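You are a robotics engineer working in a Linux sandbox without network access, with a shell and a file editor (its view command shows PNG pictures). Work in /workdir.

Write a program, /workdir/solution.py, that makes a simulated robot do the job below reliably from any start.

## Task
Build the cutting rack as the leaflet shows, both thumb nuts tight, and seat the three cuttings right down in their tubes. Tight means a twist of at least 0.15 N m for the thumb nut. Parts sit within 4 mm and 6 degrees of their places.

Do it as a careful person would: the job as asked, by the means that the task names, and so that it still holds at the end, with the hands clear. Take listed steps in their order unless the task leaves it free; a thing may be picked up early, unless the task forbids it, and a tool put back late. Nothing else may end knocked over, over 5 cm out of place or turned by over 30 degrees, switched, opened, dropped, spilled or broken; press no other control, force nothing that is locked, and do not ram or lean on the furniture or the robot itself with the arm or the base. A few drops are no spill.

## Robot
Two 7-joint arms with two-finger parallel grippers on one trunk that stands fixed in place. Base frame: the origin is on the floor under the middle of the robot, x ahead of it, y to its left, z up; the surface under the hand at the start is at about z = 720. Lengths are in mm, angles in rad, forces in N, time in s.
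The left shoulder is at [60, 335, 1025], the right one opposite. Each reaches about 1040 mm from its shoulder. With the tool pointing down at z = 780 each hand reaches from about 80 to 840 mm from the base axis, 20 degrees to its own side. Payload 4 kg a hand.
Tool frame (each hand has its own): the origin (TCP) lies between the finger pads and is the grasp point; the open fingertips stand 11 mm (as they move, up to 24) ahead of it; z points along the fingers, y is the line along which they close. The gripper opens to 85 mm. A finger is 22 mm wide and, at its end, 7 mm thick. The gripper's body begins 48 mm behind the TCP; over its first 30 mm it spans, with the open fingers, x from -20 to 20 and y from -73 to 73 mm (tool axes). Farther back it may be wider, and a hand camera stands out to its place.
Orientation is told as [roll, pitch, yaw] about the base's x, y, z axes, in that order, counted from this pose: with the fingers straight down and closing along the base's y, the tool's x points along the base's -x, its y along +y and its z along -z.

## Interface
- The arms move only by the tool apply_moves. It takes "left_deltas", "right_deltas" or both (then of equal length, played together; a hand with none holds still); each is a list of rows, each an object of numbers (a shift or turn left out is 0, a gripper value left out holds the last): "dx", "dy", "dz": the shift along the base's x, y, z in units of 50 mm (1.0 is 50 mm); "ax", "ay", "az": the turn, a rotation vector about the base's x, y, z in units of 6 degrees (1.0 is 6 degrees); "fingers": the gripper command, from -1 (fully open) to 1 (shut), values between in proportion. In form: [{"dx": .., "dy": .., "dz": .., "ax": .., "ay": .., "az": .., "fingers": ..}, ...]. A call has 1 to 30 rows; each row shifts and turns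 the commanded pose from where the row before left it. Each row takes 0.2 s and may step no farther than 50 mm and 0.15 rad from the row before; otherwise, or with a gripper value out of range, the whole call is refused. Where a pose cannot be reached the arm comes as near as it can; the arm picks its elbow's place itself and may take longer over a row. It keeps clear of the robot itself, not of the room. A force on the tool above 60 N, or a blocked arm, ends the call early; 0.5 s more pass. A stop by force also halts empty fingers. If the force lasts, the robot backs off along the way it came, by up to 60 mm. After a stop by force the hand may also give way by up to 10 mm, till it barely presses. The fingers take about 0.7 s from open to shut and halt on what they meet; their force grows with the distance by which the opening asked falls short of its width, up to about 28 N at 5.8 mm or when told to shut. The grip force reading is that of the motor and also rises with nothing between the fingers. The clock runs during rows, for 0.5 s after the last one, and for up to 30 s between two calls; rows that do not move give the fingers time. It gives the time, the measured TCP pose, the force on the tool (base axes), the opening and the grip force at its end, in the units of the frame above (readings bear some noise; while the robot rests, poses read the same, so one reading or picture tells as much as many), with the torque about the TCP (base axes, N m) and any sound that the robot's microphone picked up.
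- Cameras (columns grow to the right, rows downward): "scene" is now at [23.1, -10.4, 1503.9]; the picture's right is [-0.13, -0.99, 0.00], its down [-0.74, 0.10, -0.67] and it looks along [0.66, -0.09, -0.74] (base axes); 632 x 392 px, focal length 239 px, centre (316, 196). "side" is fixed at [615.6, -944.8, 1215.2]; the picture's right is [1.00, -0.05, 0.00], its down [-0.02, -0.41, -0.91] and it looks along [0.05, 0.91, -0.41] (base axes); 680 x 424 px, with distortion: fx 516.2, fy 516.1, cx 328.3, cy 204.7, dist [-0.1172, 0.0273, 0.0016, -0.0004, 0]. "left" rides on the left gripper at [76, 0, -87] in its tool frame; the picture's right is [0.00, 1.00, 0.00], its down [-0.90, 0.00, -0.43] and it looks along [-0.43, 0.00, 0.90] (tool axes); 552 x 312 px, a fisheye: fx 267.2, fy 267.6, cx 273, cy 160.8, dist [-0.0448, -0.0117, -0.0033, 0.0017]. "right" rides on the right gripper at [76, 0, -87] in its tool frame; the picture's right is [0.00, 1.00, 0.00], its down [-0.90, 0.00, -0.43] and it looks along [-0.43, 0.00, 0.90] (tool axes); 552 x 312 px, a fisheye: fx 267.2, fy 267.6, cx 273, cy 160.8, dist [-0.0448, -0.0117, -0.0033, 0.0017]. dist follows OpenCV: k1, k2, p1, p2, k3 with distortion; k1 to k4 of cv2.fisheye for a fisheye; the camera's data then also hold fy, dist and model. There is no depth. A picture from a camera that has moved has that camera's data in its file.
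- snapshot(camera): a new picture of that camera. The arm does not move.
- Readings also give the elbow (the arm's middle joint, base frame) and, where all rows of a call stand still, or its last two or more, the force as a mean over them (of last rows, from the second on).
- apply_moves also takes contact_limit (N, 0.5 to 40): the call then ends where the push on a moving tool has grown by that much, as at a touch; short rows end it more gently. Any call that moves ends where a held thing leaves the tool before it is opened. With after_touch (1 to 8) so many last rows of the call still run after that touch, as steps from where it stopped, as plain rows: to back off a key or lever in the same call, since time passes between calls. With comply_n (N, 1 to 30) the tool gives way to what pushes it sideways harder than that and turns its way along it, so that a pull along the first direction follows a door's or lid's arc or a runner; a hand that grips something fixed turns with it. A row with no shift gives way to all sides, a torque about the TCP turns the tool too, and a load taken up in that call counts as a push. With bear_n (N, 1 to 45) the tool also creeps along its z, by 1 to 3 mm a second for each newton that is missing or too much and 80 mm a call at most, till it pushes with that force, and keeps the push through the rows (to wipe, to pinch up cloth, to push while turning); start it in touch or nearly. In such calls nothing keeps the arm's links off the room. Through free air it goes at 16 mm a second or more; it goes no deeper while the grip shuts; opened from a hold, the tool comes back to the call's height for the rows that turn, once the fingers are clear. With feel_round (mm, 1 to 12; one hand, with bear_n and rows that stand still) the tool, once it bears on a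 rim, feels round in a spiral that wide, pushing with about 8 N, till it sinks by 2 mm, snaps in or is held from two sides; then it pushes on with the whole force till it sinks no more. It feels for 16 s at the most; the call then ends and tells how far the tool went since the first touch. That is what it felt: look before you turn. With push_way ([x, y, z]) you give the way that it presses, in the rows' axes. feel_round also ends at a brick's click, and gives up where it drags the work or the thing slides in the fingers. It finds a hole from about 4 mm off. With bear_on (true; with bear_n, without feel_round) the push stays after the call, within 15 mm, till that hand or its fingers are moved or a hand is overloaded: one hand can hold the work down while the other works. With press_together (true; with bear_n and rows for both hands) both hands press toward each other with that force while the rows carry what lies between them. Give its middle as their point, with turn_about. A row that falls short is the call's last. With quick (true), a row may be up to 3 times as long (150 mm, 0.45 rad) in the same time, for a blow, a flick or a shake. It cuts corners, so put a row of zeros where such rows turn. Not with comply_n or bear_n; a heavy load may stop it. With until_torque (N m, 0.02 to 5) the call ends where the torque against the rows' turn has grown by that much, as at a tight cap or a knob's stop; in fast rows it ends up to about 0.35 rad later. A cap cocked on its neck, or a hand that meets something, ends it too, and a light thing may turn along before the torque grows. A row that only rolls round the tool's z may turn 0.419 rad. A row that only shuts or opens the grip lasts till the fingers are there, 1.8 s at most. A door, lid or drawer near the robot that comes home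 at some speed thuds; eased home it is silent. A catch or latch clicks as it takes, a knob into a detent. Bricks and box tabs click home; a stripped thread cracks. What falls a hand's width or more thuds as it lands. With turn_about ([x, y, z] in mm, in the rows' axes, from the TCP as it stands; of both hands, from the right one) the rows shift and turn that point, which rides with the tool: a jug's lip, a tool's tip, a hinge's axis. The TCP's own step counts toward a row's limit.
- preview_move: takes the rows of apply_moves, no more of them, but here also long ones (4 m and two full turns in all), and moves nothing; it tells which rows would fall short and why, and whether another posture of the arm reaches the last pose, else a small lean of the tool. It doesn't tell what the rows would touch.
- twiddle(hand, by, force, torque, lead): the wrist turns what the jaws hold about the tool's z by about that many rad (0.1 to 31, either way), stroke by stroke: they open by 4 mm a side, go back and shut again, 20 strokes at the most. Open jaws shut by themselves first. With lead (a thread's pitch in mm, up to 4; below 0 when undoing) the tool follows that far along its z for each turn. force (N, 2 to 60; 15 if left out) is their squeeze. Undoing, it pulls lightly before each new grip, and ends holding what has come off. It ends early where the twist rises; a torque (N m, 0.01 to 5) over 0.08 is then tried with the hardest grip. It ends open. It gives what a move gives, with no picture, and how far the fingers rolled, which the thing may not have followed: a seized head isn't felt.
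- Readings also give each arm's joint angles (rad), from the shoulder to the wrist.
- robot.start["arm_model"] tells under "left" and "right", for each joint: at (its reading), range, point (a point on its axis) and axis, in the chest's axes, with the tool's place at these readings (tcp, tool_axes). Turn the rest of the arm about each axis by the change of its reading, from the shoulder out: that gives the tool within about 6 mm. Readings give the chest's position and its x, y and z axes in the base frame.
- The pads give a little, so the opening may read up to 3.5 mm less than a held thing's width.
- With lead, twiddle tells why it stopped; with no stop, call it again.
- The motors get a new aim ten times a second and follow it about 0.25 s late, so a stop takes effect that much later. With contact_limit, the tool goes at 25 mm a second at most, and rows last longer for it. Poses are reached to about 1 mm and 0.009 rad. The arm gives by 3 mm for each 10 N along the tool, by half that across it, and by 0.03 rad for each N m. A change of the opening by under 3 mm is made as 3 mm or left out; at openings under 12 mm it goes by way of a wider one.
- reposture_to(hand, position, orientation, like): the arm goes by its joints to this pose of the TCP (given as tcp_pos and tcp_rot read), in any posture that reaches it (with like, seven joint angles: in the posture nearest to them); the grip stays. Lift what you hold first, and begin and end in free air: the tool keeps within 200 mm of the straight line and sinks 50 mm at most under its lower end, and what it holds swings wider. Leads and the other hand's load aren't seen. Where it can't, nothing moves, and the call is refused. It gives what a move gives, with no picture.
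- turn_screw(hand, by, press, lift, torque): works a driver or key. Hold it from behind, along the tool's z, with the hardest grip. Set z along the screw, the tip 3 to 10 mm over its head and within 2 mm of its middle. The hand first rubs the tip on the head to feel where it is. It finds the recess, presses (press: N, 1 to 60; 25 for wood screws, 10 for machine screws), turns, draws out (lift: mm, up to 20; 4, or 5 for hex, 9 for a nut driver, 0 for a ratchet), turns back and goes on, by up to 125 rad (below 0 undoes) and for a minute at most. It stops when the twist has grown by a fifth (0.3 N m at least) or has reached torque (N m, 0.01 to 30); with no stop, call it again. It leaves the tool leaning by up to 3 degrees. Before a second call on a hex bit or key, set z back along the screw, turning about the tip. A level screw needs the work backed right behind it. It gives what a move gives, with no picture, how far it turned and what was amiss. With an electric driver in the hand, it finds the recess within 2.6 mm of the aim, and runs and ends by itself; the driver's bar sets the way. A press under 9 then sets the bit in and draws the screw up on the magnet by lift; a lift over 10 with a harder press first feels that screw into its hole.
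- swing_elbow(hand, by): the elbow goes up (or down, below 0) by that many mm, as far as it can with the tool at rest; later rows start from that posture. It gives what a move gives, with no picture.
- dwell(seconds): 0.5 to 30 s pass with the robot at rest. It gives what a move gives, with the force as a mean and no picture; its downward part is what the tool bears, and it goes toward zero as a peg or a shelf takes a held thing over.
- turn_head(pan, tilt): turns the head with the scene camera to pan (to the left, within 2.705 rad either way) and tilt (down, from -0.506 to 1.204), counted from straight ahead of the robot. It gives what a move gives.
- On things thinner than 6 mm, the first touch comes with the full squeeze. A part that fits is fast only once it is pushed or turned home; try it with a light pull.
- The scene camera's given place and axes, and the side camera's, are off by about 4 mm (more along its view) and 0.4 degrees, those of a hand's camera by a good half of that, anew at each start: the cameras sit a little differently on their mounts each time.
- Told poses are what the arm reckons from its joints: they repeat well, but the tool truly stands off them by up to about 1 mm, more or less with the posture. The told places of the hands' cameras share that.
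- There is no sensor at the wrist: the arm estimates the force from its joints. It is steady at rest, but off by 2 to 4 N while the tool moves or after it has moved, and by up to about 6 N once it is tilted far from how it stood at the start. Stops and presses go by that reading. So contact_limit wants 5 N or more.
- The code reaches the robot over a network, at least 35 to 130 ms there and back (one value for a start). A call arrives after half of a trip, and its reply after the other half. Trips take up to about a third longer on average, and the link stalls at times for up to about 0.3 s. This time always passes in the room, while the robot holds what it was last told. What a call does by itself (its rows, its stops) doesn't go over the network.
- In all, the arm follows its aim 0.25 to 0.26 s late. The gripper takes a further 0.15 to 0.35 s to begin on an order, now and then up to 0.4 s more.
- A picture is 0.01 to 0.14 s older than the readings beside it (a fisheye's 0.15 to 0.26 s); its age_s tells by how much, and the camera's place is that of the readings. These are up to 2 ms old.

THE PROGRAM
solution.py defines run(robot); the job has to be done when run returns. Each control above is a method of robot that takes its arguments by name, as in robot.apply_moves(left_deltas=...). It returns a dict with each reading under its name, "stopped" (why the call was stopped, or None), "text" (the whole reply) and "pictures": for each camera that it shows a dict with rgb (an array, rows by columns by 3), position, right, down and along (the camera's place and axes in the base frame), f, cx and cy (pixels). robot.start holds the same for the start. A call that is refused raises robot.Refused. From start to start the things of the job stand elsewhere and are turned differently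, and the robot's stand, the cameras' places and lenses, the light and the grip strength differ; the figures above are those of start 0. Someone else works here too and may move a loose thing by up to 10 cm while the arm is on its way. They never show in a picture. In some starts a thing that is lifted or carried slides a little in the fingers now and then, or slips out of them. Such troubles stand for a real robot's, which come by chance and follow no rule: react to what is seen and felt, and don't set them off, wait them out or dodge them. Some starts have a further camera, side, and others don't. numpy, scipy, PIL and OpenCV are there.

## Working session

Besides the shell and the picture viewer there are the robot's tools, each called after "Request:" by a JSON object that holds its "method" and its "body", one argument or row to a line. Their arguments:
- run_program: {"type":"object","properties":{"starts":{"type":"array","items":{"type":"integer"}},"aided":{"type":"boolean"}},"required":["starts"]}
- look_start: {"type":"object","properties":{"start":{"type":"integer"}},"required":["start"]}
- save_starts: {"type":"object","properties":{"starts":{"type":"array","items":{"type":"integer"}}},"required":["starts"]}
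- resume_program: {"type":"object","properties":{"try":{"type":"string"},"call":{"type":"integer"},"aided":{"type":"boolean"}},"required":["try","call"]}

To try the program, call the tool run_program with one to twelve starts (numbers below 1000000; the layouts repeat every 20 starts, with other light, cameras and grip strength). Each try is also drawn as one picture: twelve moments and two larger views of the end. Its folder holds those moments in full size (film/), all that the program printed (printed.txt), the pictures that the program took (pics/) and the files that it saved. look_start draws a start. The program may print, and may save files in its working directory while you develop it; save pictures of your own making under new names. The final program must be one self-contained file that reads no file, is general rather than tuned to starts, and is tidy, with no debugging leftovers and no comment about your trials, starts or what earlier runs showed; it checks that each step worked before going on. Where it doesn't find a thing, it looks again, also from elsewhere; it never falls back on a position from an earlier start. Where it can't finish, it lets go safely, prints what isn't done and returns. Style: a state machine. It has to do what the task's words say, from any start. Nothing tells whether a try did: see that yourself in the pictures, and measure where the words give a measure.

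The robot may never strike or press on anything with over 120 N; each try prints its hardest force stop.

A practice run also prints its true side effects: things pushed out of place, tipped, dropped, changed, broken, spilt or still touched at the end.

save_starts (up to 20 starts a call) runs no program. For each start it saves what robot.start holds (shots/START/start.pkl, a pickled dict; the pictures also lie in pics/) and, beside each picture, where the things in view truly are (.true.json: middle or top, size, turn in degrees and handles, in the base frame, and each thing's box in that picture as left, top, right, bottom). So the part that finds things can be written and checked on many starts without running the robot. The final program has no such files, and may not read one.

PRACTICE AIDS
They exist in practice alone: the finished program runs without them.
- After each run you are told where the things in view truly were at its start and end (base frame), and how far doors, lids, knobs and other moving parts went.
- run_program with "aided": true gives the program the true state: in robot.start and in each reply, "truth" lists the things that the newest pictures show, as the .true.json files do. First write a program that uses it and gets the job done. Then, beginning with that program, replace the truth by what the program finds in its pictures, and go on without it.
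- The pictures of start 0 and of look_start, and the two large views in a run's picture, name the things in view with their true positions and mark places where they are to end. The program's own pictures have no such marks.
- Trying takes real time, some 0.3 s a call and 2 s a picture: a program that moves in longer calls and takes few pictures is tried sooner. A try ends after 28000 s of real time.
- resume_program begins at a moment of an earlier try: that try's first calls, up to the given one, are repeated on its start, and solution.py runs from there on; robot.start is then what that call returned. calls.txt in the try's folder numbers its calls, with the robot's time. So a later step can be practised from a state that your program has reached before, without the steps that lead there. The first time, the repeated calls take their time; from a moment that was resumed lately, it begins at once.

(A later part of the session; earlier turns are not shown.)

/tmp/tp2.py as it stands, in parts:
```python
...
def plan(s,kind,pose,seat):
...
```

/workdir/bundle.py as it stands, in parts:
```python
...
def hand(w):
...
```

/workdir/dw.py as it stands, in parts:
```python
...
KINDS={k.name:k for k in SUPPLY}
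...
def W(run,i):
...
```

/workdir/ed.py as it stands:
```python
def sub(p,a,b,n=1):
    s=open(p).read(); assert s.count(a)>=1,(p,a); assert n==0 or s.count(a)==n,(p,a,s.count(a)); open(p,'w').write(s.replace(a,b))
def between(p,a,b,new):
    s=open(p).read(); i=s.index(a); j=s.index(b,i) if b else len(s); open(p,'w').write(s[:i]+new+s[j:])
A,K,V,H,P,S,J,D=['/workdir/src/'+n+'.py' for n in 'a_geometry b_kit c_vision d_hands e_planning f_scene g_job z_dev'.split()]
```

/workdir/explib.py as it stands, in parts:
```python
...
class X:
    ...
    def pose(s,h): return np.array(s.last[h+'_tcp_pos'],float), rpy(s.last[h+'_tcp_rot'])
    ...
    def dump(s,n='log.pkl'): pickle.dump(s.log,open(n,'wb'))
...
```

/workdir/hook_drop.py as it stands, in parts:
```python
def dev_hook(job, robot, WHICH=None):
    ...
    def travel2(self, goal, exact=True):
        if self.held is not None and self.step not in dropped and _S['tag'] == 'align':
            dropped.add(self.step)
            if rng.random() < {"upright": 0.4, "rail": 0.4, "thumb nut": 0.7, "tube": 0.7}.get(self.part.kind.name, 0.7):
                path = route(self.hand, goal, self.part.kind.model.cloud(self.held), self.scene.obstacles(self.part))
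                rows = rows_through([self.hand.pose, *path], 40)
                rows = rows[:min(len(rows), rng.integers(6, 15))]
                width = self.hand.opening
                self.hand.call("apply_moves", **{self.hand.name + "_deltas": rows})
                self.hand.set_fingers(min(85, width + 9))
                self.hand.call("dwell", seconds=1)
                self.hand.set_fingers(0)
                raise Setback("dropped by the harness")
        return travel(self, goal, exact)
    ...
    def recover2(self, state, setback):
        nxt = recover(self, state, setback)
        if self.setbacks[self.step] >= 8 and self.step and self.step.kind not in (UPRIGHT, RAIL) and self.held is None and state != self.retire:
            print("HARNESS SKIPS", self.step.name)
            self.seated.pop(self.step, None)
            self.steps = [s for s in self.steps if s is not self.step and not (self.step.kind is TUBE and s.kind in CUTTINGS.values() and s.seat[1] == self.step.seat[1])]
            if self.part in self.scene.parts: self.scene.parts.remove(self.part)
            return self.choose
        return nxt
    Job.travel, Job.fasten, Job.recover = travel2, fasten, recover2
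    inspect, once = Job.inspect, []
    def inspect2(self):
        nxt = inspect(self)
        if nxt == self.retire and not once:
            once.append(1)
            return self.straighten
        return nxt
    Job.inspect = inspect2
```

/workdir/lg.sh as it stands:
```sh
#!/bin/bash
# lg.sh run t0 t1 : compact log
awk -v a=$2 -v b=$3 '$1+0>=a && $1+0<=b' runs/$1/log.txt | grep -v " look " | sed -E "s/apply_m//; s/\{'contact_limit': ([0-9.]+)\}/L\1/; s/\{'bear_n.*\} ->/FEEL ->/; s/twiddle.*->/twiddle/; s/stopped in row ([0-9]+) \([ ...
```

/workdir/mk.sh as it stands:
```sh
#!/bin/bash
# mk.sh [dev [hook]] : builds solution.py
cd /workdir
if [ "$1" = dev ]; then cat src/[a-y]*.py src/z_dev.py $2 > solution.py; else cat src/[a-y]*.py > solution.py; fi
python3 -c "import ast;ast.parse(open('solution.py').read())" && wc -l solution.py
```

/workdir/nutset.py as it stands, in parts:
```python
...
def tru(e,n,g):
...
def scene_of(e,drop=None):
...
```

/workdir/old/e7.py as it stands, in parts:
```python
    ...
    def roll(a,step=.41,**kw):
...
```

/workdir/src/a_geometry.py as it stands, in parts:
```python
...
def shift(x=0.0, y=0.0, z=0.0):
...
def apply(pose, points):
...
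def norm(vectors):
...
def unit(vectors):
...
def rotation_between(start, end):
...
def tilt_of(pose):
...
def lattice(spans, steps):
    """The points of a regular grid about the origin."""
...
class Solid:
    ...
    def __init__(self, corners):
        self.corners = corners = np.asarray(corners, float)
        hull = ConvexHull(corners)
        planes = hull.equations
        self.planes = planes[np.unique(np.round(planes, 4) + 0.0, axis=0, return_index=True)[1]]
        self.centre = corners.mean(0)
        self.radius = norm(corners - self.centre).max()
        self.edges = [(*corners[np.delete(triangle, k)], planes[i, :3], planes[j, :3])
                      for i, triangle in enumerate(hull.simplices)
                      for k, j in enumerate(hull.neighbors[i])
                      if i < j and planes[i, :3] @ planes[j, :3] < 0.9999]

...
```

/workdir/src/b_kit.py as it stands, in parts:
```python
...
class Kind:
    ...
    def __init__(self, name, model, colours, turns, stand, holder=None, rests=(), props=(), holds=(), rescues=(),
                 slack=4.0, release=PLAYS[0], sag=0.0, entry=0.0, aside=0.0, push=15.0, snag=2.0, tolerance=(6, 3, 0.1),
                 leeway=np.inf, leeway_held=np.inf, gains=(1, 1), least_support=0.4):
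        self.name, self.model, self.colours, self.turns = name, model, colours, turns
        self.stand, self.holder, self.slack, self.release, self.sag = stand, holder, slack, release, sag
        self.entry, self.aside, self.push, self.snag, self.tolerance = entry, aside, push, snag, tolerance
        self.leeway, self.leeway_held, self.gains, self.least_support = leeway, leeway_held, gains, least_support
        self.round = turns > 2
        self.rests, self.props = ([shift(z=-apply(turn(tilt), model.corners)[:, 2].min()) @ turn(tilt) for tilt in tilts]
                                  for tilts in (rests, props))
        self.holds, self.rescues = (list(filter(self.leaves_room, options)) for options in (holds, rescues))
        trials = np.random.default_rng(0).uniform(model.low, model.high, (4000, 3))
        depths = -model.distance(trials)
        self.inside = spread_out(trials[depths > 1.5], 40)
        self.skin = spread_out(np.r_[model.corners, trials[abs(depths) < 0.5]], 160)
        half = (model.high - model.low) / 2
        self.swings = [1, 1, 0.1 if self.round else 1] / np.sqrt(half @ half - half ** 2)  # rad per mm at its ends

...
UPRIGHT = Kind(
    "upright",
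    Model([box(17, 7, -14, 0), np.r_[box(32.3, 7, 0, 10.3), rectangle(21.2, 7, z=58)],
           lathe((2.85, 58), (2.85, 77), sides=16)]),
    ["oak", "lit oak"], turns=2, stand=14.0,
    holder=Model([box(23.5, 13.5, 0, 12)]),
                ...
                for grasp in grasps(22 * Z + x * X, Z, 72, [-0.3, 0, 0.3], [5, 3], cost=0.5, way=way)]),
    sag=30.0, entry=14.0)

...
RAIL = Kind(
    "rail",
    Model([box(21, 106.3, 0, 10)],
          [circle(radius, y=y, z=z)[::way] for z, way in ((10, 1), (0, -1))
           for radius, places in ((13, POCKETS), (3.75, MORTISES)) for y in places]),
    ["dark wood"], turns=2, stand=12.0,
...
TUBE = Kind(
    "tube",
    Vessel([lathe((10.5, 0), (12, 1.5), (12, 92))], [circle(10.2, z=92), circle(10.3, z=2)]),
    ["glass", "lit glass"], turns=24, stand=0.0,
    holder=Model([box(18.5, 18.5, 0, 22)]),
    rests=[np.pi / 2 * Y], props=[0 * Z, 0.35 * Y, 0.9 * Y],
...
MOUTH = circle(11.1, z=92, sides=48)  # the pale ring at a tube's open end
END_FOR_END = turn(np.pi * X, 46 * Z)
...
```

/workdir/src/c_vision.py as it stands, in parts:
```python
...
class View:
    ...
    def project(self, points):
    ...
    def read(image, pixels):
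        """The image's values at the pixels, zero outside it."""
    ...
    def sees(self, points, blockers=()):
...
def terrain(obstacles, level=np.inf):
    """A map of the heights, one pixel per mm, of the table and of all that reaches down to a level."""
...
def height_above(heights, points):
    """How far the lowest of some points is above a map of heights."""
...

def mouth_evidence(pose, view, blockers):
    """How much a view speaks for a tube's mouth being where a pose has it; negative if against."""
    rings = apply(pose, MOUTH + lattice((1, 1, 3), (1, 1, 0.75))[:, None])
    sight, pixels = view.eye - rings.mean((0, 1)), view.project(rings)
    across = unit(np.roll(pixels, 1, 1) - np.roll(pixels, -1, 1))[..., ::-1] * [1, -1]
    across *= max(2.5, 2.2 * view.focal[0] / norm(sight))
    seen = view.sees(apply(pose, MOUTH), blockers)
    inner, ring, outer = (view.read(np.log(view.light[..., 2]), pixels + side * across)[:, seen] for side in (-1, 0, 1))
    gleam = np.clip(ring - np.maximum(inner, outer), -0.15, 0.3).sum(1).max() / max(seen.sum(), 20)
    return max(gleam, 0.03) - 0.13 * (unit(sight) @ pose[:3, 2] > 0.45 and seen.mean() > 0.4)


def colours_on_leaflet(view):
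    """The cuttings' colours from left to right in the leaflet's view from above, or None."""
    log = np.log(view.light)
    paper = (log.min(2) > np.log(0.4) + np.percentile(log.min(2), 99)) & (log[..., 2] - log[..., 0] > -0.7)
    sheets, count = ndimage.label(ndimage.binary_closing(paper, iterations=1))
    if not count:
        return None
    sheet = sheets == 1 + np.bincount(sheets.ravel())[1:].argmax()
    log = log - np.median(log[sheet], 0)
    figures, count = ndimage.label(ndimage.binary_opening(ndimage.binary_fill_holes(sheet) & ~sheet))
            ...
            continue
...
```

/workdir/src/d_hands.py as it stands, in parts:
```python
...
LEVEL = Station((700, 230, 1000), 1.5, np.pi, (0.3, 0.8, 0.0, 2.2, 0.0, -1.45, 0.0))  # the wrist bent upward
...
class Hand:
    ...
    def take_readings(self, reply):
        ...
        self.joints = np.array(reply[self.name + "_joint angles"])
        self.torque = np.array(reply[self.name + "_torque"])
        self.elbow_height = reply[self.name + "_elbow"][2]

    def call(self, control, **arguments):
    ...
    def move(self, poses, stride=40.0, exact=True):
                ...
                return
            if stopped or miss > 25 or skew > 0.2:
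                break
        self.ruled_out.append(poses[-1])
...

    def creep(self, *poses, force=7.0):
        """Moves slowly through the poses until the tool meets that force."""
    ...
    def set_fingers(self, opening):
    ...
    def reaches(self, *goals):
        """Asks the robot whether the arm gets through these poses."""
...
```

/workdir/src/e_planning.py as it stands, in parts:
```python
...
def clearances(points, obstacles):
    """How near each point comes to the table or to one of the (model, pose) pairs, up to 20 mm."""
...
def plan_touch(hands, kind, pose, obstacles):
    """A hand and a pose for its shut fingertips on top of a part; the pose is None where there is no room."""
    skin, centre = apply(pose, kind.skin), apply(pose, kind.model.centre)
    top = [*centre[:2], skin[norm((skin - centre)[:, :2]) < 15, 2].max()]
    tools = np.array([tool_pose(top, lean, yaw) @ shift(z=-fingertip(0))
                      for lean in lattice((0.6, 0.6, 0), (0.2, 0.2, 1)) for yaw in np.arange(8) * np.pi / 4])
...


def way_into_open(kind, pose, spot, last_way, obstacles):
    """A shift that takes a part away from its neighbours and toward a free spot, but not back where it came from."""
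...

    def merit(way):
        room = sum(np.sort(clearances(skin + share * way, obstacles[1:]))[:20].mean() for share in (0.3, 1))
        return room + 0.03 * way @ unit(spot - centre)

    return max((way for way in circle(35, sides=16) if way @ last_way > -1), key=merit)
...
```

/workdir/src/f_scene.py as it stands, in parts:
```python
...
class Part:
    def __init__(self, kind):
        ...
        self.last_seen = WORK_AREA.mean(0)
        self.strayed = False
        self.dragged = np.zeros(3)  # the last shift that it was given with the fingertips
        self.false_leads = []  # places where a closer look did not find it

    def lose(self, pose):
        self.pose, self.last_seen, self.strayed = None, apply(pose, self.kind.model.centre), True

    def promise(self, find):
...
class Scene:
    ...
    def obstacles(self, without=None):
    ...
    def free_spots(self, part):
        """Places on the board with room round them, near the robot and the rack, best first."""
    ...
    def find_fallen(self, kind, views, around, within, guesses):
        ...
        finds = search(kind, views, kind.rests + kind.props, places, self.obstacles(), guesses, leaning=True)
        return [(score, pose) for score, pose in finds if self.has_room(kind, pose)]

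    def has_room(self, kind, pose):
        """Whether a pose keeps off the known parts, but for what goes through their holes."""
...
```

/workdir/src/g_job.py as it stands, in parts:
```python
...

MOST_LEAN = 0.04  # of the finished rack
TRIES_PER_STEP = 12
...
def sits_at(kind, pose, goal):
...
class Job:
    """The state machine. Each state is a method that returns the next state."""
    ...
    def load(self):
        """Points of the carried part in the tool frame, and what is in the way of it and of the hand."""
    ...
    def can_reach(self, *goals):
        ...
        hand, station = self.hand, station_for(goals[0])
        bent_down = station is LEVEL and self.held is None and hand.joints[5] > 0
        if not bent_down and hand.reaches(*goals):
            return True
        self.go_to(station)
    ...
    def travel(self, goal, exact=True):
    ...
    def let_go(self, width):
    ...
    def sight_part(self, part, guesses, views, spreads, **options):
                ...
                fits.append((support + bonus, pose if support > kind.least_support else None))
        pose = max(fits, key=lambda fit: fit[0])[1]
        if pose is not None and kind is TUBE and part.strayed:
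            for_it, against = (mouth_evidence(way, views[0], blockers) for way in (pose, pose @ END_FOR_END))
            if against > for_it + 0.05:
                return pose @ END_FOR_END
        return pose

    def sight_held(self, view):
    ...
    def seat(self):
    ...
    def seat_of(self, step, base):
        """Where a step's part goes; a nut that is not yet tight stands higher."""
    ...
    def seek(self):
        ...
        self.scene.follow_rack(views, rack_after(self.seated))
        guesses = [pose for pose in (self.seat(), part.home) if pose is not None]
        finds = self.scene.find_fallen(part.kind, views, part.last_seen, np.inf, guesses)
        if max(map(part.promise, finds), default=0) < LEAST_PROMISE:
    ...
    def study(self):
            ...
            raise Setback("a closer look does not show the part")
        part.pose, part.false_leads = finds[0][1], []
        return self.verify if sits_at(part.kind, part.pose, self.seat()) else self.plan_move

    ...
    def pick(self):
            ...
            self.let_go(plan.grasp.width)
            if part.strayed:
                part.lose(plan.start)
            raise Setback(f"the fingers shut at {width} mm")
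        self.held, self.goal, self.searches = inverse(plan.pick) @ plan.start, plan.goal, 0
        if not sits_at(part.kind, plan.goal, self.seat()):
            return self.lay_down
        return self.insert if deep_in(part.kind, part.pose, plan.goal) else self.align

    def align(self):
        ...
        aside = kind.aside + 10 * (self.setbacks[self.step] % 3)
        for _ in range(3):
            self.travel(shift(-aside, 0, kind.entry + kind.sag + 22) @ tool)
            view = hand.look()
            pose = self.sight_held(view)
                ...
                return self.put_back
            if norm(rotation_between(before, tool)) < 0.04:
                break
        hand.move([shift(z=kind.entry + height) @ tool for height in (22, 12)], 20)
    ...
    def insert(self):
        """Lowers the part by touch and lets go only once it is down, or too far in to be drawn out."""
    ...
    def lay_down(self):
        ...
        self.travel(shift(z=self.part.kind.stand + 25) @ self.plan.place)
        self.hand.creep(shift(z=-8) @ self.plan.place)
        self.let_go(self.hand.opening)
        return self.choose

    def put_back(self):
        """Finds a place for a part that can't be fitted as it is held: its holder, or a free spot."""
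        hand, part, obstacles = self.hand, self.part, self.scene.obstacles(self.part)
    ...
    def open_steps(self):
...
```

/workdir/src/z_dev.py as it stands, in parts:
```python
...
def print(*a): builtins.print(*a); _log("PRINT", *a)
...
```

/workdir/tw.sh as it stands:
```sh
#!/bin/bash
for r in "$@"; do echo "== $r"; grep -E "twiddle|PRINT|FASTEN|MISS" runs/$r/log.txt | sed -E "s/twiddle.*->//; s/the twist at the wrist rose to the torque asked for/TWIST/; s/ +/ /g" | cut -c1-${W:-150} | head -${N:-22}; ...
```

```bash
cd /workdir; cat > /tmp/m5.py <<'EOF'
import sys,warnings; sys.path.insert(0,'/workdir'); warnings.simplefilter('ignore')
from nutset import *
data=pickle.load(open('/tmp/mouthset.pkl','rb'))
def feats(pose,view,blockers):
    ring=apply(pose,MOUTH); c=ring.mean(0); sight=view.eye-c
    inward=view.project(c-5*pose[:3,2])-view.project(c)
    off=(view.project(ring)-view.project(c))@unit(inward)
    arc=off>0.35*off.max()
    out=[]
    seen = view.sees(ring, blockers)&arc; L=np.log(view.light)
    rings = apply(pose, MOUTH + lattice((1, 1, 4), (1, 1, 0.5))[:, None])
    pixels = view.project(rings)
    n = unit(np.roll(pixels, 1, 1) - np.roll(pixels, -1, 1))[..., ::-1] * [1, -1]
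    for k in (1.6,2.2):
        across = n*max(2.0, k * view.focal[0] / norm(sight))
        inner, mid, outer = (view.read(L, pixels + side * across)[:, seen] for side in (-1, 0, 1))
        for w in ([0,0,1],[0,1,0]):
            a,b,c=inner@w,mid@w,outer@w
            out.append(np.clip(b-np.maximum(a,c),-.15,.3).sum(1).max()/max(seen.sum(),10))
            out.append(np.median(b-np.maximum(a,c),1).max() if seen.sum()>7 else 0)
            out.append(np.median(b-(a+c)/2,1).max() if seen.sum()>7 else 0)
    return out+[unit(sight)@pose[:3,2],seen.sum()]
rows=[]
for tag,run,i,p,keep in data:
    v=W(run,i); bl=[(KINDS[n].model,T) for n,T in keep]
    rows.append((tag,run,i,feats(p,v,bl),feats(p@END_FOR_END,v,bl)))
pickle.dump(rows,open('/tmp/mouthf.pkl','wb'))
for tag in ('app','study','hand-'):
    A=np.array([r[3] for r in rows if r[0]==tag]); B=np.array([r[4] for r in rows if r[0]==tag])
    print(tag,len(A))
    for k in range(12):
        d=A[:,k]-B[:,k]; print('   ',k,'mouth',np.nanpercentile(A[:,k],[0,10,50,90]),'closed',np.nanpercentile(B[:,k],[10,50,90,100]),'>0',(d>0).sum(),'<0',(d<0).sum(),'min',np.nanmin(d).round(2))
EOF
python3 /tmp/m5.py 2>&1
```

```text
app 46
    0 mouth [-0.02  0.01  0.08  0.16] closed [-0.05  0.    0.07  0.16] >0 41 <0 5 min -0.08
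    1 mouth [-0.02  0.01  0.12  0.23] closed [-0.05  0.    0.09  0.46] >0 41 <0 5 min -0.29
    2 mouth [0.   0.09 0.22 0.33] closed [0.   0.06 0.35 1.04] >0 38 <0 8 min -0.91
    3 mouth [-0.03 -0.01  0.05  0.13] closed [-0.06 -0.01  0.08  0.17] >0 36 <0 10 min -0.13
    4 mouth [-0.02  0.01  0.09  0.2 ] closed [-0.04  0.    0.09  0.39] >0 39 <0 7 min -0.22
    5 mouth [0.   0.07 0.16 0.28] closed [0.   0.06 0.37 1.05] >0 37 <0 9 min -0.94
    6 mouth [-0.02  0.02  0.1   0.18] closed [-0.05 -0.    0.04  0.17] >0 42 <0 4 min -0.06
    7 mouth [-0.02  0.02  0.16  0.26] closed [-0.06  0.    0.06  0.42] >0 41 <0 5 min -0.21
    8 mouth [0.   0.1  0.26 0.38] closed [0.   0.07 0.41 1.09] >0 39 <0 7 min -0.93
    9 mouth [-0.03 -0.    0.06  0.15] closed [-0.05 -0.    0.07  0.18] >0 37 <0 9 min -0.12
    10 mouth [-0.03 -0.    0.12  0.24] closed [-0.05  0.    0.08  0.4 ] >0 39 <0 7 min -0.21
    11 mouth [0.   0.09 0.2  0.32] closed [0.   0.07 0.44 1.16] >0 37 <0 9 min -1.03
study 30
    0 mouth [-0.04 -0.01  0.04  0.12] closed [-0.03 -0.    0.04  0.1 ] >0 21 <0 9 min -0.07
    1 mouth [-0.01  0.    0.05  0.11] closed [-0.01  0.01  0.06  0.15] >0 21 <0 9 min -0.08
    2 mouth [0.   0.   0.13 0.28] closed [0.03 0.06 0.14 0.28] >0 17 <0 13 min -0.17
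    3 mouth [-0.04 -0.03  0.02  0.09] closed [-0.03 -0.    0.05  0.1 ] >0 20 <0 10 min -0.12
    4 mouth [-0.02  0.    0.03  0.09] closed [-0.02  0.    0.06  0.1 ] >0 21 <0 9 min -0.12
    5 mouth [0.   0.   0.11 0.22] closed [0.02 0.06 0.15 0.24] >0 17 <0 13 min -0.17
    6 mouth [-0.05 -0.    0.05  0.13] closed [-0.03 -0.    0.04  0.09] >0 23 <0 7 min -0.09
    7 mouth [-0.03  0.    0.06  0.15] closed [-0.01  0.01  0.05  0.11] >0 19 <0 11 min -0.11
    8 mouth [0.   0.   0.16 0.31] closed [0.03 0.08 0.17 0.24] >0 17 <0 13 min -0.18
    9 mouth [-0.05 -0.03  0.03  0.12] closed [-0.03  0.    0.05  0.14] >0 21 <0 9 min -0.14
    10 mouth [-0.03  0.    0.04  0.12] closed [-0.02  0.01  0.07  0.15] >0 21 <0 9 min -0.15
    11 mouth [0.   0.   0.12 0.24] closed [0.02 0.08 0.16 0.24] >0 16 <0 14 min -0.21
hand- 9
    0 mouth [-0.06 -0.05 -0.04  0.11] closed [0.01 0.01 0.03 0.04] >0 2 <0 7 min -0.07
    1 mouth [-0.04 -0.04 -0.    0.13] closed [-0.01  0.    0.02  0.04] >0 4 <0 5 min -0.04
    2 mouth [0.01 0.01 0.05 0.25] closed [0.2  0.22 0.26 0.26] >0 2 <0 7 min -0.2
    3 mouth [-0.06 -0.06 -0.04  0.03] closed [0.01 0.02 0.03 0.05] >0 1 <0 8 min -0.07
    4 mouth [-0.04 -0.03 -0.02  0.08] closed [0.   0.01 0.03 0.05] >0 4 <0 5 min -0.05
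    5 mouth [0.01 0.01 0.05 0.16] closed [0.15 0.17 0.18 0.18] >0 1 <0 8 min -0.16
    6 mouth [-0.07 -0.06 -0.04  0.11] closed [0.01 0.02 0.04 0.04] >0 2 <0 7 min -0.09
    7 mouth [-0.06 -0.05 -0.01  0.15] closed [-0.    0.01  0.05  0.05] >0 4 <0 5 min -0.08
    8 mouth [0.01 0.01 0.07 0.27] closed [0.25 0.28 0.31 0.32] >0 0 <0 9 min -0.26
    9 mouth [-0.07 -0.07 -0.05  0.03] closed [0.01 0.03 0.05 0.05] >0 1 <0 8 min -0.1
    10 mouth [-0.05 -0.05 -0.02  0.03] closed [0.01 0.02 0.05 0.07] >0 2 <0 7 min -0.07
    11 mouth [0.01 0.01 0.07 0.19] closed [0.2  0.21 0.23 0.23] >0 0 <0 9 min -0.21
```

```bash
cd /workdir; for s in 120 121 122 125 127; do grep -E "search tube" runs/043_start$s/log.txt | sed -E "s/ +/ /g; s/\[ /[/g; s/search tube 4 //; s/; 0\.[01][0-9] \[[^]]*\] t[0-9]+//g; s/TRUE \[[^]]*\]//; s/yaw.*tilt/tilt/" | awk -v s=$s '$1>100{print s,$0}' | cut -c1-150; done
```

```text
120  529.6 28.2s 0.38 [542 355 754] t56; 0.34 [512 320 761] t45; 0.33 [723 -39 797] t39; 0.20 [571 346 767] t19  err [-177.4 432.1 -42.6] tilt 9
120  560.9 25.1s 0.25 [720 -39 799] t39  err [0.5 37.6 2.3] tilt 9
120  600.7 14.8s 0.51 [527 -1 758] t49; 0.50 [525 326 757] t51; 0.49 [531 43 766] t31; 0.48 [527 197 757] t51  err [-192.3 75.9 -39.4] tilt 9
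120  635.7 1.6s 0.13 [507 1 735] t90  err [-211.9 78.1 -62.2] tilt 9
120  665.3 37.5s 0.23 [694 -84 856] t51  err [-25.2 -7.4 58.6] tilt 9
120  704.1 33.5s 0.44 [716 -72 797] t3  err [-3.2 4.5 0.1] tilt 9
120  784.6 24.7s 0.54 [713 -163 888] t2; 0.36 [540 348 757] t52; 0.22 [754 -86 768] t43  err [0.6 0. 1.2] tilt 0
120  820.4 19.9s 0.48 [713 -163 886] t1  err [0.9 0.4 -0.6] tilt 0
120  901.3 31.5s 0.46 [668 -321 759] t67  err [-1.4 1.4 -0.8] tilt 112
120  935.8 24.1s 0.47 [667 -321 760] t65  err [-2.1 1.3 -0.2] tilt 112
121  476.9 31.9s 0.48 [839 -444 746] t88; 0.35 [534 358 758] t48  err [-0.9 -2.9 2.1] tilt 90
121  512.8 57.5s 0.41 [839 -440 744] t87  err [-1. 1. -0.1] tilt 90
121  647.9 36.4s 0.46 [825 -355 742] t89  err [-0.7 -1.2 -1.9] tilt 90
121  683.6 32.6s 0.45 [826 -355 742] t89  err [-0. -0.6 -1.7] tilt 90
122  500.8 56.5s 0.47 [665 -270 744] t90  err [-1.2 1.3 -0.2] tilt 90
122  536.1 18.2s 0.44 [665 -274 739] t92  err [-0.8 -3.2 -4.9] tilt 90
122  600.6 47.2s 0.47 [674 -242 743] t89  err [1.3 -1.4 -1.5] tilt 90
122  641.8 21.8s 0.46 [670 -241 745] t88  err [-2.6 0.2 0.7] tilt 90
125  488.4 19.7s 0.42 [754 -268 745] t89  err [-1.1 -2.7 1. ] tilt 90
125  522.1 57.6s 0.41 [756 -266 741] t91  err [0.8 -1.2 -3.3] tilt 90
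125  779.0 19.1s 0.56 [616 -48 741] t92; 0.45 [709 -217 752] t74  err [-2.4 -1. -3.3] tilt 90
125  812.8 22.6s 0.47 [705 -217 753] t75  err [0.1 2. -2.2] tilt 74
125  939.5 28.4s 0.51 [618 -95 740] t89; 0.51 [617 -42 739] t87  err [-1.5 2.4 -4.2] tilt 90
125  976.8 42.0s 0.43 [618 -96 742] t87; 0.37 [616 -40 741] t90  err [-1.1 1.1 -1.5] tilt 90
127  859.8 23.2s 0.48 [807 -192 746] t90  err [-6.3 6.6 2.1] tilt 90
127  895.7 25.3s 0.49 [812 -194 744] t87  err [-1.1 4.8 0.1] tilt 90
127 1061.7 19.6s 0.58 [620 -45 738] t91; 0.49 [718 -96 868] t1  err [-0. -0.1 -6. ] tilt 90
127 1096.8 16.0s 0.49 [718 -94 865] t1  err [-0.3 2.6 -1.1] tilt 0
127 1190.6 19.1s 0.57 [619 -54 739] t90  err [-1.4 -1. -4.9] tilt 90
127 1224.1 16.5s 0.43 [617 -52 740] t90  err [-2.5 1.3 -3.5] tilt 90
```

```bash
cd /workdir; f(){ W=260 ./lg.sh 043_start$1 $2 $3 | sed -E "s/ e\[[^]]*\]//; s/\{'position[^}]*\}//" | cut -c1-${4:-175}; echo; }; f 120 1262 1274 | tail -8; f 125 1903 1910 | tail -7; f 127 500 509 | tail -7; f 124 108 240 | grep -E "fit upright|PRINT|^[0-9.]+ [A-Z]|plan|FEEL|STOP" | sed -E "s/moved \[[^]]*\] \[[^]]*\] //" | cut -c1-130 | head -50
```

```text
1262.9 r 1 -> [628. -29.9 911.9] f[91 0 -41] y-3.14 j[0.2 1.1 -1. 2. -0.9 -1.5 0.9] w0.0 F [-2.7, 1.8, 1.7] 
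1268.2 r 16 -> [712.4 -169. 892.4] f[21 20 -96] y-2.37 j[-0.3 1.4 -1.8 1.1 -1.6 -1.6 3.1] w0.0 F [0.4, 0.9, -0.3] 
1271.3 r 14 L15.0 -> [713.3 -169.6 866.6] f[19 20 -96] y-2.36 j[-0.3 1.5 -1.9 1.1 -1.5 -1.6 3.1] w0.0 F [-1.1, 2.1, 11.2] right hand out of reach, approached as far as the arm
1273.1 r 4 -> [712.8 -172.9 871.5] f[19 19 -96] y-2.36 j[-0.3 1.4 -1.8 1.1 -1.6 -1.6 3.1] w0.0 F [-0.3, 1.3, 0.1] right hand out of reach, approached as far as the arm can: ro
1273.1 MISS [-0.5 -3.3 -35.1] [-0.1 0.2 -0.1]
1273.1 PRINT g: the arm fell short
1273.1 INSPECT 

1907.8 r 16 -> [712.9 -168.9 893.8] f[20 20 -96] y-2.36 j[-0.3 1.5 -1.9 1.1 -1.5 -1.7 3.1] w0.0 F [-0.2, -2.1, 0.7] 
1909.0 r 13 L15.0 -> [713. -168. 888.5] f[20 20 -96] y-2.36 j[-0.3 1.4 -1.9 1.1 -1.5 -1.6 3.1] w0.0 F [-0.1, -0.8, 1.2] right hand out of reach, approached as far as the arm c
1909.9 r 4 -> [712.7 -168.7 897.1] f[20 20 -96] y-2.36 j[-0.3 1.5 -1.9 1.1 -1.5 -1.6 3.1] w0.0 F [-0.3, -2.5, 0.6] right hand out of reach, approached as far as the arm can: r
1909.9 MISS [-0.3 -0.7 -31.4] [0.1 0.1 0. ]
1909.9 PRINT g: the arm fell short
1909.9 INSPECT 

 507.1 MISS [-4.8 11.4 -8. ] [-8.9 5.2 0.9]
 508.0 r 3 -> [659.7 -156.9 859.8] f[93 23 -29] y-2.78 j[-0.1 1.1 -0.6 2.2 3.1 1.4 -2.5] w23.2 F [3.3, -4.6, 2.1] right hand out of reach, approached as far as the arm can: ro
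 508.0 MISS [-5. 11.5 -6.5] [-7.9 5. 0.4]
 508.0 PRINT right thumb nut: the arm fell short
 508.0 PUT_BACK right thumb nut
 508.0 LAY_DOWN right thumb nut

 111.7 PRINT left upright: dropped by the harness
 113.3 fit upright 0.50 [712.2 14.7 789.1] tilt 2.7 TRUE [714.0, 15.0, 786.0] err [-3.3 -0.5 34.5] yaw -90.0 tilt 5
 113.3 fit upright 0.46 [699.7 15.6 786.6] tilt 10.5 TRUE [714.0, 15.0, 786.0] err [-8.6 -0.1 31.5] yaw -90.0 tilt 5
 115.3 fit upright 0.47 [713.3 14.9 791.5] tilt 3.3 TRUE [713.0, 15.0, 787.0] err [-1.5 -0. 36. ] yaw -90.0 tilt 6
 115.3 fit upright 0.52 [697.8 14.8 789.9] tilt 12.8 TRUE [713.0, 15.0, 787.0] err [-8.3 1.1 33.6] yaw -90.0 tilt 6
 117.2 fit upright 0.50 [714.6 15.3 789.3] tilt 4.3 TRUE [712.0, 16.0, 787.0] err [0.2 -0.6 33.7] yaw -90.0 tilt 8
 117.2 fit upright 0.44 [697.7 13.4 785.5] tilt 17.3 TRUE [712.0, 16.0, 787.0] err [-5. -1.4 28.6] yaw -90.0 tilt 8
 121.8 l 13 L15.0 -> [712.7 15.3 836.4] f[34 2 -94] y-3.09 j[0.4 1. -0.4 1. 0.7 0.9 -0.9] w5.7 F [0.4, 0.5, 2.2] STOP7: the force 
 139.1 l 2 FEEL -> [713.1 15.7 836.5] f[35 2 -94] y-3.06 j[0.4 1. -0.4 1. 0.7 0.9 -1. ] w5.7 F [3.9, -2.1, 8.7] WENT: [0.0, 0.4, 0
 139.1 fit upright 0.54 [717.6 14.2 779.7] tilt 2.6 TRUE [717.0, 15.0, 784.0] err [1.9 -0.3 27.2] yaw -90.0 tilt 1
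 139.1 fit upright 0.49 [704.3 12.4 772.7] tilt 22.1 TRUE [717.0, 15.0, 784.0] err [-1. -0.8 17.8] yaw -90.0 tilt 1
 140.4 PRINT left upright: the part does not go in
 149.5 fit upright 0.50 [701.2 16.4 788. ] tilt 2.3 TRUE [708.0, 16.0, 794.0] err [-7.9 -0.3 25.4] yaw -88.0 tilt 18
 149.5 fit upright 0.54 [681.4 13.1 779.5] tilt 22.2 TRUE [708.0, 16.0, 794.0] err [-14.9 -1.1 14.7] yaw -88.0 tilt 18
 151.5 fit upright 0.48 [691.2 16.9 789.7] tilt 7.5 TRUE [705.0, 16.0, 795.0] err [-9.7 0.6 25.9] yaw -89.0 tilt 17
 151.5 fit upright 0.50 [689.1 17. 778.8] tilt 16.0 TRUE [705.0, 16.0, 795.0] err [-7.3 1.1 14.1] yaw -89.0 tilt 17
 153.5 fit upright 0.44 [697.1 16.1 788. ] tilt 1.1 TRUE [711.0, 16.0, 795.0] err [-13.3 -0.1 24.5] yaw -90.0 tilt 24
 153.5 fit upright 0.54 [696.7 16.3 776. ] tilt 8.7 TRUE [711.0, 16.0, 795.0] err [-9.5 0.2 12.2] yaw -90.0 tilt 24
 157.3 l 12 L15.0 -> [701.9 14.7 843.8] f[60 -2 -80] y-3.12 j[0.5 0.9 -0.1 1.4 1. 0.5 -1.4] w5.7 F [-0.1, -0.3, 2.2] STOP7: the fo
 170.0 l 2 FEEL -> [694.5 16.7 834.4] f[61 0 -79] y-3.10 j[0.6 0.9 -0. 1.5 1. 0.4 -1.5] w5.7 F [2.5, 1.4, 0.8] STOP2: it sank and 
 170.0 fit upright 0.64 [713.5 16.9 767.8] tilt 1.6 TRUE [728.0, 16.0, 795.0] err [-15.4 0.8 4.3] yaw -89.0 tilt 46
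 170.0 fit upright 0.59 [730.7 17.6 767.8] tilt 18.5 TRUE [728.0, 16.0, 795.0] err [-7.2 1.1 2.7] yaw -89.0 tilt 46
 171.5 PRINT left upright: the part does not go in
 173.1 fit upright 0.64 [716.8 15.5 788.7] tilt 0.4 TRUE [733.0, 15.0, 815.0] err [-16.3 0.3 5.2] yaw -90.0 tilt 44
 173.1 fit upright 0.58 [736.1 15.8 788.7] tilt 18.2 TRUE [733.0, 15.0, 815.0] err [-6.7 0.4 3.6] yaw -90.0 tilt 44
 177.3 l 12 L15.0 -> [701.7 16.1 837. ] f[60 -2 -80] y-3.13 j[0.6 0.9 -0.1 1.5 1. 0.4 -1.4] w5.7 F [-0.4, 1.1, 0.5] STOP10: the fo
 194.6 l 2 FEEL -> [700.8 16.7 834.9] f[61 0 -79] y-3.09 j[0.6 0.9 0. 1.5 1. 0.4 -1.5] w5.7 F [0.6, -0.7, 8.3] WENT: [-0.9, 0.4, -
 194.6 fit upright 0.61 [714.5 17.6 768.3] tilt 2.4 TRUE [734.0, 17.0, 795.0] err [-18.2 0.4 4.8] yaw -87.0 tilt 45
 194.6 fit upright 0.55 [736.5 18.5 768.4] tilt 18.1 TRUE [734.0, 17.0, 795.0] err [-7.2 0.8 3.4] yaw -87.0 tilt 45
 197.0 PRINT left upright: the part does not go in
 203.3 l 17 L7.0 -> [687. 234.4 827.4] f[65 -3 -76] y-3.13 j[0.6 0.8 0.7 1.9 1. -0.4 -1.4] w5.7 F [-0.1, 0.3, 2.2] STOP12: the for
 206.2 plan left 0.10 [697.8 234. 810.8] [48. -0. -88.] [712.8 15.6 801.9] [48. -0. -88.] w 14 goal [718.4 15.6 752.5] ruled out [
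 210.3 fit upright 0.42 [699.2 234.1 761.7] tilt 2.8 TRUE [843.0, 228.0, 758.0] err [-145.2 5.6 35.2] yaw -91.0 tilt 103
 210.3 fit upright 0.48 [691.4 233.3 761.9] tilt 2.1 TRUE [843.0, 228.0, 758.0] err [-150.5 5.2 35.4] yaw -91.0 tilt 103
 210.3 PRINT left upright: the part lies a little differently
 210.3 plan left 0.10 [691.3 233.3 810.8] [52. 2. -85.] [712.8 15.6 801.9] [48. -0. -88.] w 14 goal [718.4 15.6 752.5] ruled out [
 212.4 fit upright 0.42 [696. 233.3 762.2] tilt 5.2 TRUE [843.0, 228.0, 758.0] err [-149.8 4.3 35.6] yaw -91.0 tilt 103
 212.4 fit upright 0.48 [689.2 231.9 762.2] tilt 1.4 TRUE [843.0, 228.0, 758.0] err [-154.5 3.7 35.7] yaw -91.0 tilt 103
 222.1 PRINT left upright: the fingers shut at 0.0 mm
 222.1 plan left 0.23 [683.4 231.9 808.5] [77. 2. -63.] [709.9 15.6 799.7] [72. -0. -70.] w 14 goal [718.4 15.6 752.5] ruled out [
 225.1 fit upright 0.36 [690.5 231. 761.4] tilt 4.8 TRUE [843.0, 228.0, 758.0] err [-155.1 2.7 34.8] yaw -91.0 tilt 103
 225.1 fit upright 0.45 [685.4 232.9 761.2] tilt 5.5 TRUE [843.0, 228.0, 758.0] err [-160.3 3.6 34.5] yaw -91.0 tilt 103
 225.1 PRINT left upright: the part lies a little differently
 225.1 plan left 0.24 [672.9 230.9 807.4] [77. 3. -63.] [709.9 15.6 799.7] [72. -0. -70.] w 14 goal [718.4 15.6 752.5] ruled out [
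 227.1 fit upright 0.44 [684.3 232.9 760.7] tilt 8.0 TRUE [843.0, 228.0, 758.0] err [-162.8 3.2 33.9] yaw -91.0 tilt 103
 227.1 fit upright 0.44 [684.2 232.7 760.8] tilt 7.9 TRUE [843.0, 228.0, 758.0] err [-162.9 3.1 34. ] yaw -91.0 tilt 103
 236.7 PRINT left upright: the fingers shut at 0.0 mm
```

```bash
cd /workdir; cat > /tmp/e2.py <<'EOF'
import sys; sys.path.insert(0,'/workdir')
from ed import *
# press point
sub(A,"        self.centre = corners.mean(0)\n","        self.centre, self.volume = corners.mean(0), hull.volume\n")
sub(K,"        half = (model.high - model.low) / 2\n","        self.belly = max(model.solids[:len(model.shape[0])], key=lambda solid: solid.volume).centre\n        half = (model.high - model.low) / 2\n")
sub(P,'''    skin, centre = apply(pose, kind.skin), apply(pose, kind.model.centre)
    top = [*centre[:2], skin[norm((skin - centre)[:, :2]) < 15, 2].max()]
''','''    skin, belly = apply(pose, kind.skin), apply(pose, kind.belly)
    top = [*belly[:2], skin[norm((skin - belly)[:, :2]) < 15, 2].max()]
''')
# mouth
between(V,"def mouth_evidence(","def colours_on_leaflet",'''def mouth_gleam(pose, view, blockers):
    """How clearly a view shows the pale ring of a tube's mouth where a pose has it."""
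    rings = apply(pose, MOUTH + lattice((1.5, 1.5, 4), (1.5, 1.5, 0.8))[:, None])
    pixels = view.project(rings)
    across = unit(np.roll(pixels, 1, 1) - np.roll(pixels, -1, 1))[..., ::-1] * [1, -1]
    across *= max(2.0, 2.0 * view.focal[0] / norm(view.eye - rings.mean((0, 1))))
    seen = view.sees(apply(pose, MOUTH), blockers)
    inner, ring, outer = (view.read(np.log(view.light[..., 2]), pixels + side * across)[:, seen] for side in (-1, 0, 1))
    return max(0, np.clip(ring - np.maximum(inner, outer), -0.15, 0.3).sum(1).max() / max(seen.sum(), 20))


''')
sub(S,"        self.strayed = False\n","        self.strayed = False\n        self.mouth_evidence = 0.0  # for a tube: how much speaks for its pose rather than the one end for end\n")
sub(S,"        self.pose, self.last_seen, self.strayed = None, apply(pose, self.kind.model.centre), True\n","        self.pose, self.last_seen = None, apply(pose, self.kind.model.centre)\n        self.strayed, self.mouth_evidence = True, 0.0\n")
sub(J,'''        pose = max(fits, key=lambda fit: fit[0])[1]
        if pose is not None and kind is TUBE and part.strayed:
            for_it, against = (mouth_evidence(way, views[0], blockers) for way in (pose, pose @ END_FOR_END))
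            if against > for_it + 0.05:
                return pose @ END_FOR_END
        return pose
''','''        return self.right_way_round(part, max(fits, key=lambda fit: fit[0])[1], views)

    def right_way_round(self, part, pose, views):
        """The pose, turned end for end if it is that of a fallen tube whose mouth is at the other end."""
        if pose is None or part.kind is not TUBE or not part.strayed:
            return pose
        for view in views:
            here, there = (mouth_gleam(way, view, self.scene.obstacles(part)) for way in (pose, pose @ END_FOR_END))
            part.mouth_evidence += here - there if self.held is None else 10 * (here - GLEAM_IN_HAND)
        if part.mouth_evidence >= 0:
            return pose
        part.mouth_evidence *= -1
        return pose @ END_FOR_END
''')
sub(J,"MOST_LEAN = 0.04","GLEAM_IN_HAND = 0.1  # a tube's mouth between the fingers shows more, its closed end less\nMOST_LEAN = 0.04")
sub(J,"        part.pose, part.false_leads = finds[0][1], []\n","        part.pose, part.false_leads = self.right_way_round(part, finds[0][1], views), []\n")
# rest on the board
sub(S,'''        return [(score, pose) for score, pose in finds if self.has_room(kind, pose)]
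''','''        board = terrain(self.fixtures[:1])
        return [(score, shift(z=max(0, -height_above(board, apply(pose, kind.skin)))) @ pose)
                for score, pose in finds if self.has_room(kind, pose)]
''')
# open seats as guesses
sub(J,'''        guesses = [pose for pose in (self.seat(), part.home) if pose is not None]
''','''        seats = [self.seat_of(step, self.scene.base) for step in self.open_steps() if step.kind is part.kind]
        guesses = seats + [part.home] * (part.home is not None)
''')
# out from under the rail
sub(P,'''        room = sum(np.sort(clearances(skin + share * way, obstacles[1:]))[:20].mean() for share in (0.3, 1))
        return room + 0.03 * way @ unit(spot - centre)
''','''        room = sum(np.sort(clearances(skin + step, obstacles[1:]))[:20].mean() for step in (0.3 * way, way))
        return room + 0.03 * way @ unit(spot - centre) - 5 * is_roofed(kind, shift(*way) @ pose, obstacles)
''')
sub(P,'''def way_into_open(''','''def is_roofed(kind, pose, obstacles):
    """Whether a part lies partly under the rail."""
    rails = [item for item in obstacles if item[0] is RAIL.model and item[1][2, 3] > pose[2, 3] + 20]
    lifted = apply(pose, kind.skin) + np.arange(20, 90, 5)[:, None, None] * Z
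    return tilt_of(pose) > 0.5 and clearances(lifted, rails).min() < 2


def way_into_open(''')
sub(J,'''        if not sits_at(part.kind, plan.goal, self.seat()):
            return self.lay_down
''','''        obstacles = self.scene.obstacles(part)
        if is_roofed(part.kind, part.pose, obstacles):
            way = way_into_open(part.kind, part.pose, self.scene.free_spots(part)[0], np.zeros(3), obstacles)
            hand.creep(shift(z=5) @ hand.pose, shift(*way + 5 * Z) @ hand.pose)
        if not sits_at(part.kind, plan.goal, self.seat()):
            return self.lay_down
''')
# align heights
sub(J,'''        for _ in range(3):
            self.travel(shift(-aside, 0, kind.entry + kind.sag + 22) @ tool)
''','''        for sag in (kind.sag, 0, 0):
            self.travel(shift(-aside, 0, kind.entry + sag + 22) @ tool)
''')
sub(J,"            if norm(rotation_between(before, tool)) < 0.04:\n","            if not sag and norm(rotation_between(before, tool)) < 0.04:\n")
sub(K,"sag=30.0, entry=14.0","sag=40.0, entry=14.0")
# pick
sub(J,'''            if part.strayed:
                part.lose(plan.start)
''','''            if part.strayed or width < 2:
                part.lose(plan.start)
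''')
sub(J,'''        self.hand.creep(shift(z=-8) @ self.plan.place)
        self.let_go(self.hand.opening)
''','''        self.hand.creep(shift(z=-8) @ self.plan.place)
        if (self.hand.pose - self.plan.place)[2, 3] > 4:
            self.hand.creep(shift(z=-8) @ self.plan.place)
        self.let_go(self.hand.opening)
        self.part.strayed = True
''')
sub(J,'''        bent_down = station is LEVEL and self.held is None and hand.joints[5] > 0
        if not bent_down and hand.reaches(*goals):
''','''        bent_wrongly = hand.joints[5] > 0 if station is LEVEL else hand.joints[5] < -1.2 and goals[0][2, 2] < -0.8
        if (self.held is not None or not bent_wrongly) and hand.reaches(*goals):
''')
sub(H,'''        self.torque = np.array(reply[self.name + "_torque"])
''','''        self.force = norm(reply[self.name + "_contact_force"])
        self.torque = np.array(reply[self.name + "_torque"])
''')
sub(H,"            if stopped or miss > 25 or skew > 0.2:\n","            if stopped or miss > 25 or skew > 0.2 or self.force > 12:\n")
EOF
python3 /tmp/e2.py; ./mk.sh dev; grep -n "load()\|def load" src/g_job.py
```

```text
2009 solution.py
90:    def load(self):
97:        return route(self.hand, goal, *self.load())
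164:        lift, = least_lifts(self.hand, [tool], *self.load())
```

```bash
cd /workdir; cat > /tmp/sg.py <<'EOF'
import sys; sys.path.insert(0,'/tmp')
from tp2 import *
import glob,os
class Fake(Job):
    def __init__(s): pass
runs=sorted(os.path.basename(p) for p in glob.glob('/workdir/runs/04[023]_*'))[int(sys.argv[1])::2]
bad=0;n=0;gaps=[]
for run in runs:
    r=R(run)
    for i,e in enumerate(r):
        if e['tag'] in('align','insert') and 'upright' in (e['step'] or '') and e['held'] is not None:
            v=W(run,i); j=Fake(); j.scene=scene_of(e); j.hand=type('H',(),{'pose':e['tool']}); j.held=e['held']
            ups=[p for p in j.scene.parts if p.kind is UPRIGHT]
            ap=[q for q in r[:i] if q['tag']=='approach'][-1]['fits'][0][1]
            j.part=min(ups,key=lambda p:1e9 if p.pose is None else norm((p.pose-ap)[:3,3]))
            pose=j.sight_held(v); n+=1
            t=tru(e,'upright',e['tool']@e['held'])
            err=None if pose is None else apply(pose,UPRIGHT.model.centre)-t['centre']
            slide=norm(apply(e['tool']@e['held'],UPRIGHT.model.centre)-t['centre'])
            if err is None or norm(err)>3.5 or slide>6: print(run,i,e['tag'],'w',e['opening'],'slide',slide.round(),'err',err,'tilt',t['tilt'],flush=True)
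print(n)
EOF
(python3 /tmp/sg.py 0 > /tmp/c1.txt & python3 /tmp/sg.py 1 > /tmp/c2.txt; wait); cat /tmp/c1.txt /tmp/c2.txt
```

```text
043_start120 11 align w 13.9 slide 30.0 err [ 1.83 -0.1   9.65] tilt 19
043_start120 12 align w 13.9 slide 22.0 err [ 3.99 -0.47  7.98] tilt 21
043_start120 13 align w 13.9 slide 21.0 err [ 3.39 -0.93  8.25] tilt 25
043_start120 16 align w 13.9 slide 20.0 err [ 2.3  -0.97  3.33] tilt 20
043_start122 11 align w 14.0 slide 19.0 err [ 0.34 -0.66  0.94] tilt 1
043_start124 11 align w 5.7 slide 37.0 err [-0.83  0.45  5.35] tilt 5
043_start124 12 align w 5.7 slide 34.0 err [0.42 0.56 0.13] tilt 6
043_start124 13 align w 5.7 slide 36.0 err [ 0.43 -0.13 -1.05] tilt 8
043_start124 14 insert w 5.7 slide 32.0 err [ 0.44 -0.39  0.03] tilt 1
043_start124 17 align w 5.7 slide 27.0 err [ 2.36  0.69 -2.06] tilt 18
043_start124 18 align w 5.7 slide 26.0 err [ 3.59  0.92 -1.75] tilt 17
043_start124 19 align w 5.7 slide 29.0 err [ 0.29 -0.25  2.58] tilt 24
043_start124 20 insert w 5.7 slide 17.0 err [-23.01   0.92  -7.16] tilt 46
043_start124 21 align w 5.7 slide 16.0 err [-19.39  -2.8  -27.1 ] tilt 44
043_start124 22 insert w 5.7 slide 17.0 err [-18.24   0.36   4.77] tilt 45
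043_start126 7 align w 13.9 slide 16.0 err [ 0.13 -0.41  1.66] tilt 0
043_start126 11 align w 5.6 slide 35.0 err [ 0.46  0.45 -2.04] tilt 6
043_start126 12 align w 5.6 slide 31.0 err [ 0.42  0.13 -0.37] tilt 9
043_start126 13 align w 5.6 slide 31.0 err [ 0.47  0.23 -0.53] tilt 11
043_start126 14 insert w 5.6 slide 29.0 err [-0.51  0.23 -1.09] tilt 0
043_start128 11 align w 15.4 slide 30.0 err [-1.65 -6.6  -6.17] tilt 15
69
042_start107 7 align w 14.1 slide 9.0 err [ 0.35 -0.71 -0.95] tilt 1
042_start107 8 align w 14.1 slide 8.0 err [ 0.49 -0.13 -1.43] tilt 6
042_start111 11 align w 14.4 slide 26.0 err [-0.06  1.08  0.53] tilt 5
043_start121 11 align w 14.1 slide 18.0 err [-0.11  0.93 -0.27] tilt 1
043_start129 18 align w 14.1 slide 31.0 err [1.91 0.07 7.2 ] tilt 17
043_start129 21 align w 14.5 slide 29.0 err [ 0.14  0.45 -0.56] tilt 6
59
```

```bash
cd /workdir; cat > /tmp/m6.py <<'EOF'
import sys; sys.path.insert(0,'/workdir')
from nutset import *
data=pickle.load(open('/tmp/mouthset.pkl','rb')); out={}
for tag,run,i,p,keep in data:
    v=W(run,i); bl=[(KINDS[n].model,T) for n,T in keep]; a,b=mouth_gleam(p,v,bl),mouth_gleam(p@END_FOR_END,v,bl)
    out.setdefault(tag,[]).append(b if tag=='hand-' else a if 'hand' in tag or 'align' in tag else a-b)
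out['study']=np.reshape(out['study'],(-1,3)).sum(1)
for k,v in out.items(): print(k,np.sort(v)[:10].round(2),np.max(v).round(2))
EOF
python3 /tmp/m6.py
python3 - <<'EOF'
import sys; sys.path.insert(0,'/workdir')
from ed import *
p='/workdir/hook_drop.py'
sub(p,'{"upright": 0.4, "rail": 0.4, "thumb nut": 0.7, "tube": 0.7}.get(self.part.kind.name, 0.7)','{"upright": 0.4, "rail": 0.15, "thumb nut": 0.2, "tube": 0.5}.get(self.part.kind.name, 0.6)')
sub(p,"rng.integers(6, 15)","rng.integers(4, 15)")
sub(p,"min(85, width + 9))","min(85, width + (9 if self.part.kind is not UPRIGHT else 40)))")
sub(p,"""                self.hand.set_fingers(0)
""","""                if self.part.kind is UPRIGHT: self.hand.call("apply_moves", **{self.hand.name + "_deltas": [{"dz": 0.8}]})
                self.hand.set_fingers(0)
""")
sub(p,"""            if self.part in self.scene.parts: self.scene.parts.remove(self.part)
""","""            if self.part in self.scene.parts:
                self.scene.parts.remove(self.part)
                if self.part.pose is not None: self.scene.fixtures.append((self.part.kind.model, self.part.pose))
""")
sub(p,"    Job.travel, Job.fasten, Job.recover = travel2, fasten, recover2\n","    Job.travel, Job.recover = travel2, recover2\n    if rng.random() < 0.7: Job.fasten = fasten\n")
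sub(p,"if nxt == self.retire and not once:","if nxt == self.retire and not once and rng.random() < 0.3:")
EOF
./mk.sh dev hook_drop.py
```

```text
app [-0.07 -0.02  0.    0.    0.    0.01  0.02  0.02  0.03  0.04] 0.22
study [-0.04  0.    0.03  0.05  0.06  0.06  0.11  0.12  0.14  0.28] 0.28
hand- [0.   0.   0.   0.   0.   0.   0.   0.01 0.05] 0.05
hand [0.16] 0.16
normal align [0.26 0.29 0.3  0.3  0.3  0.3  0.3  0.3  0.3  0.3 ] 0.3
normal verify [0.13 0.19 0.19 0.2  0.2  0.21 0.21 0.21 0.21 0.22] 0.29
2054 solution.py
```

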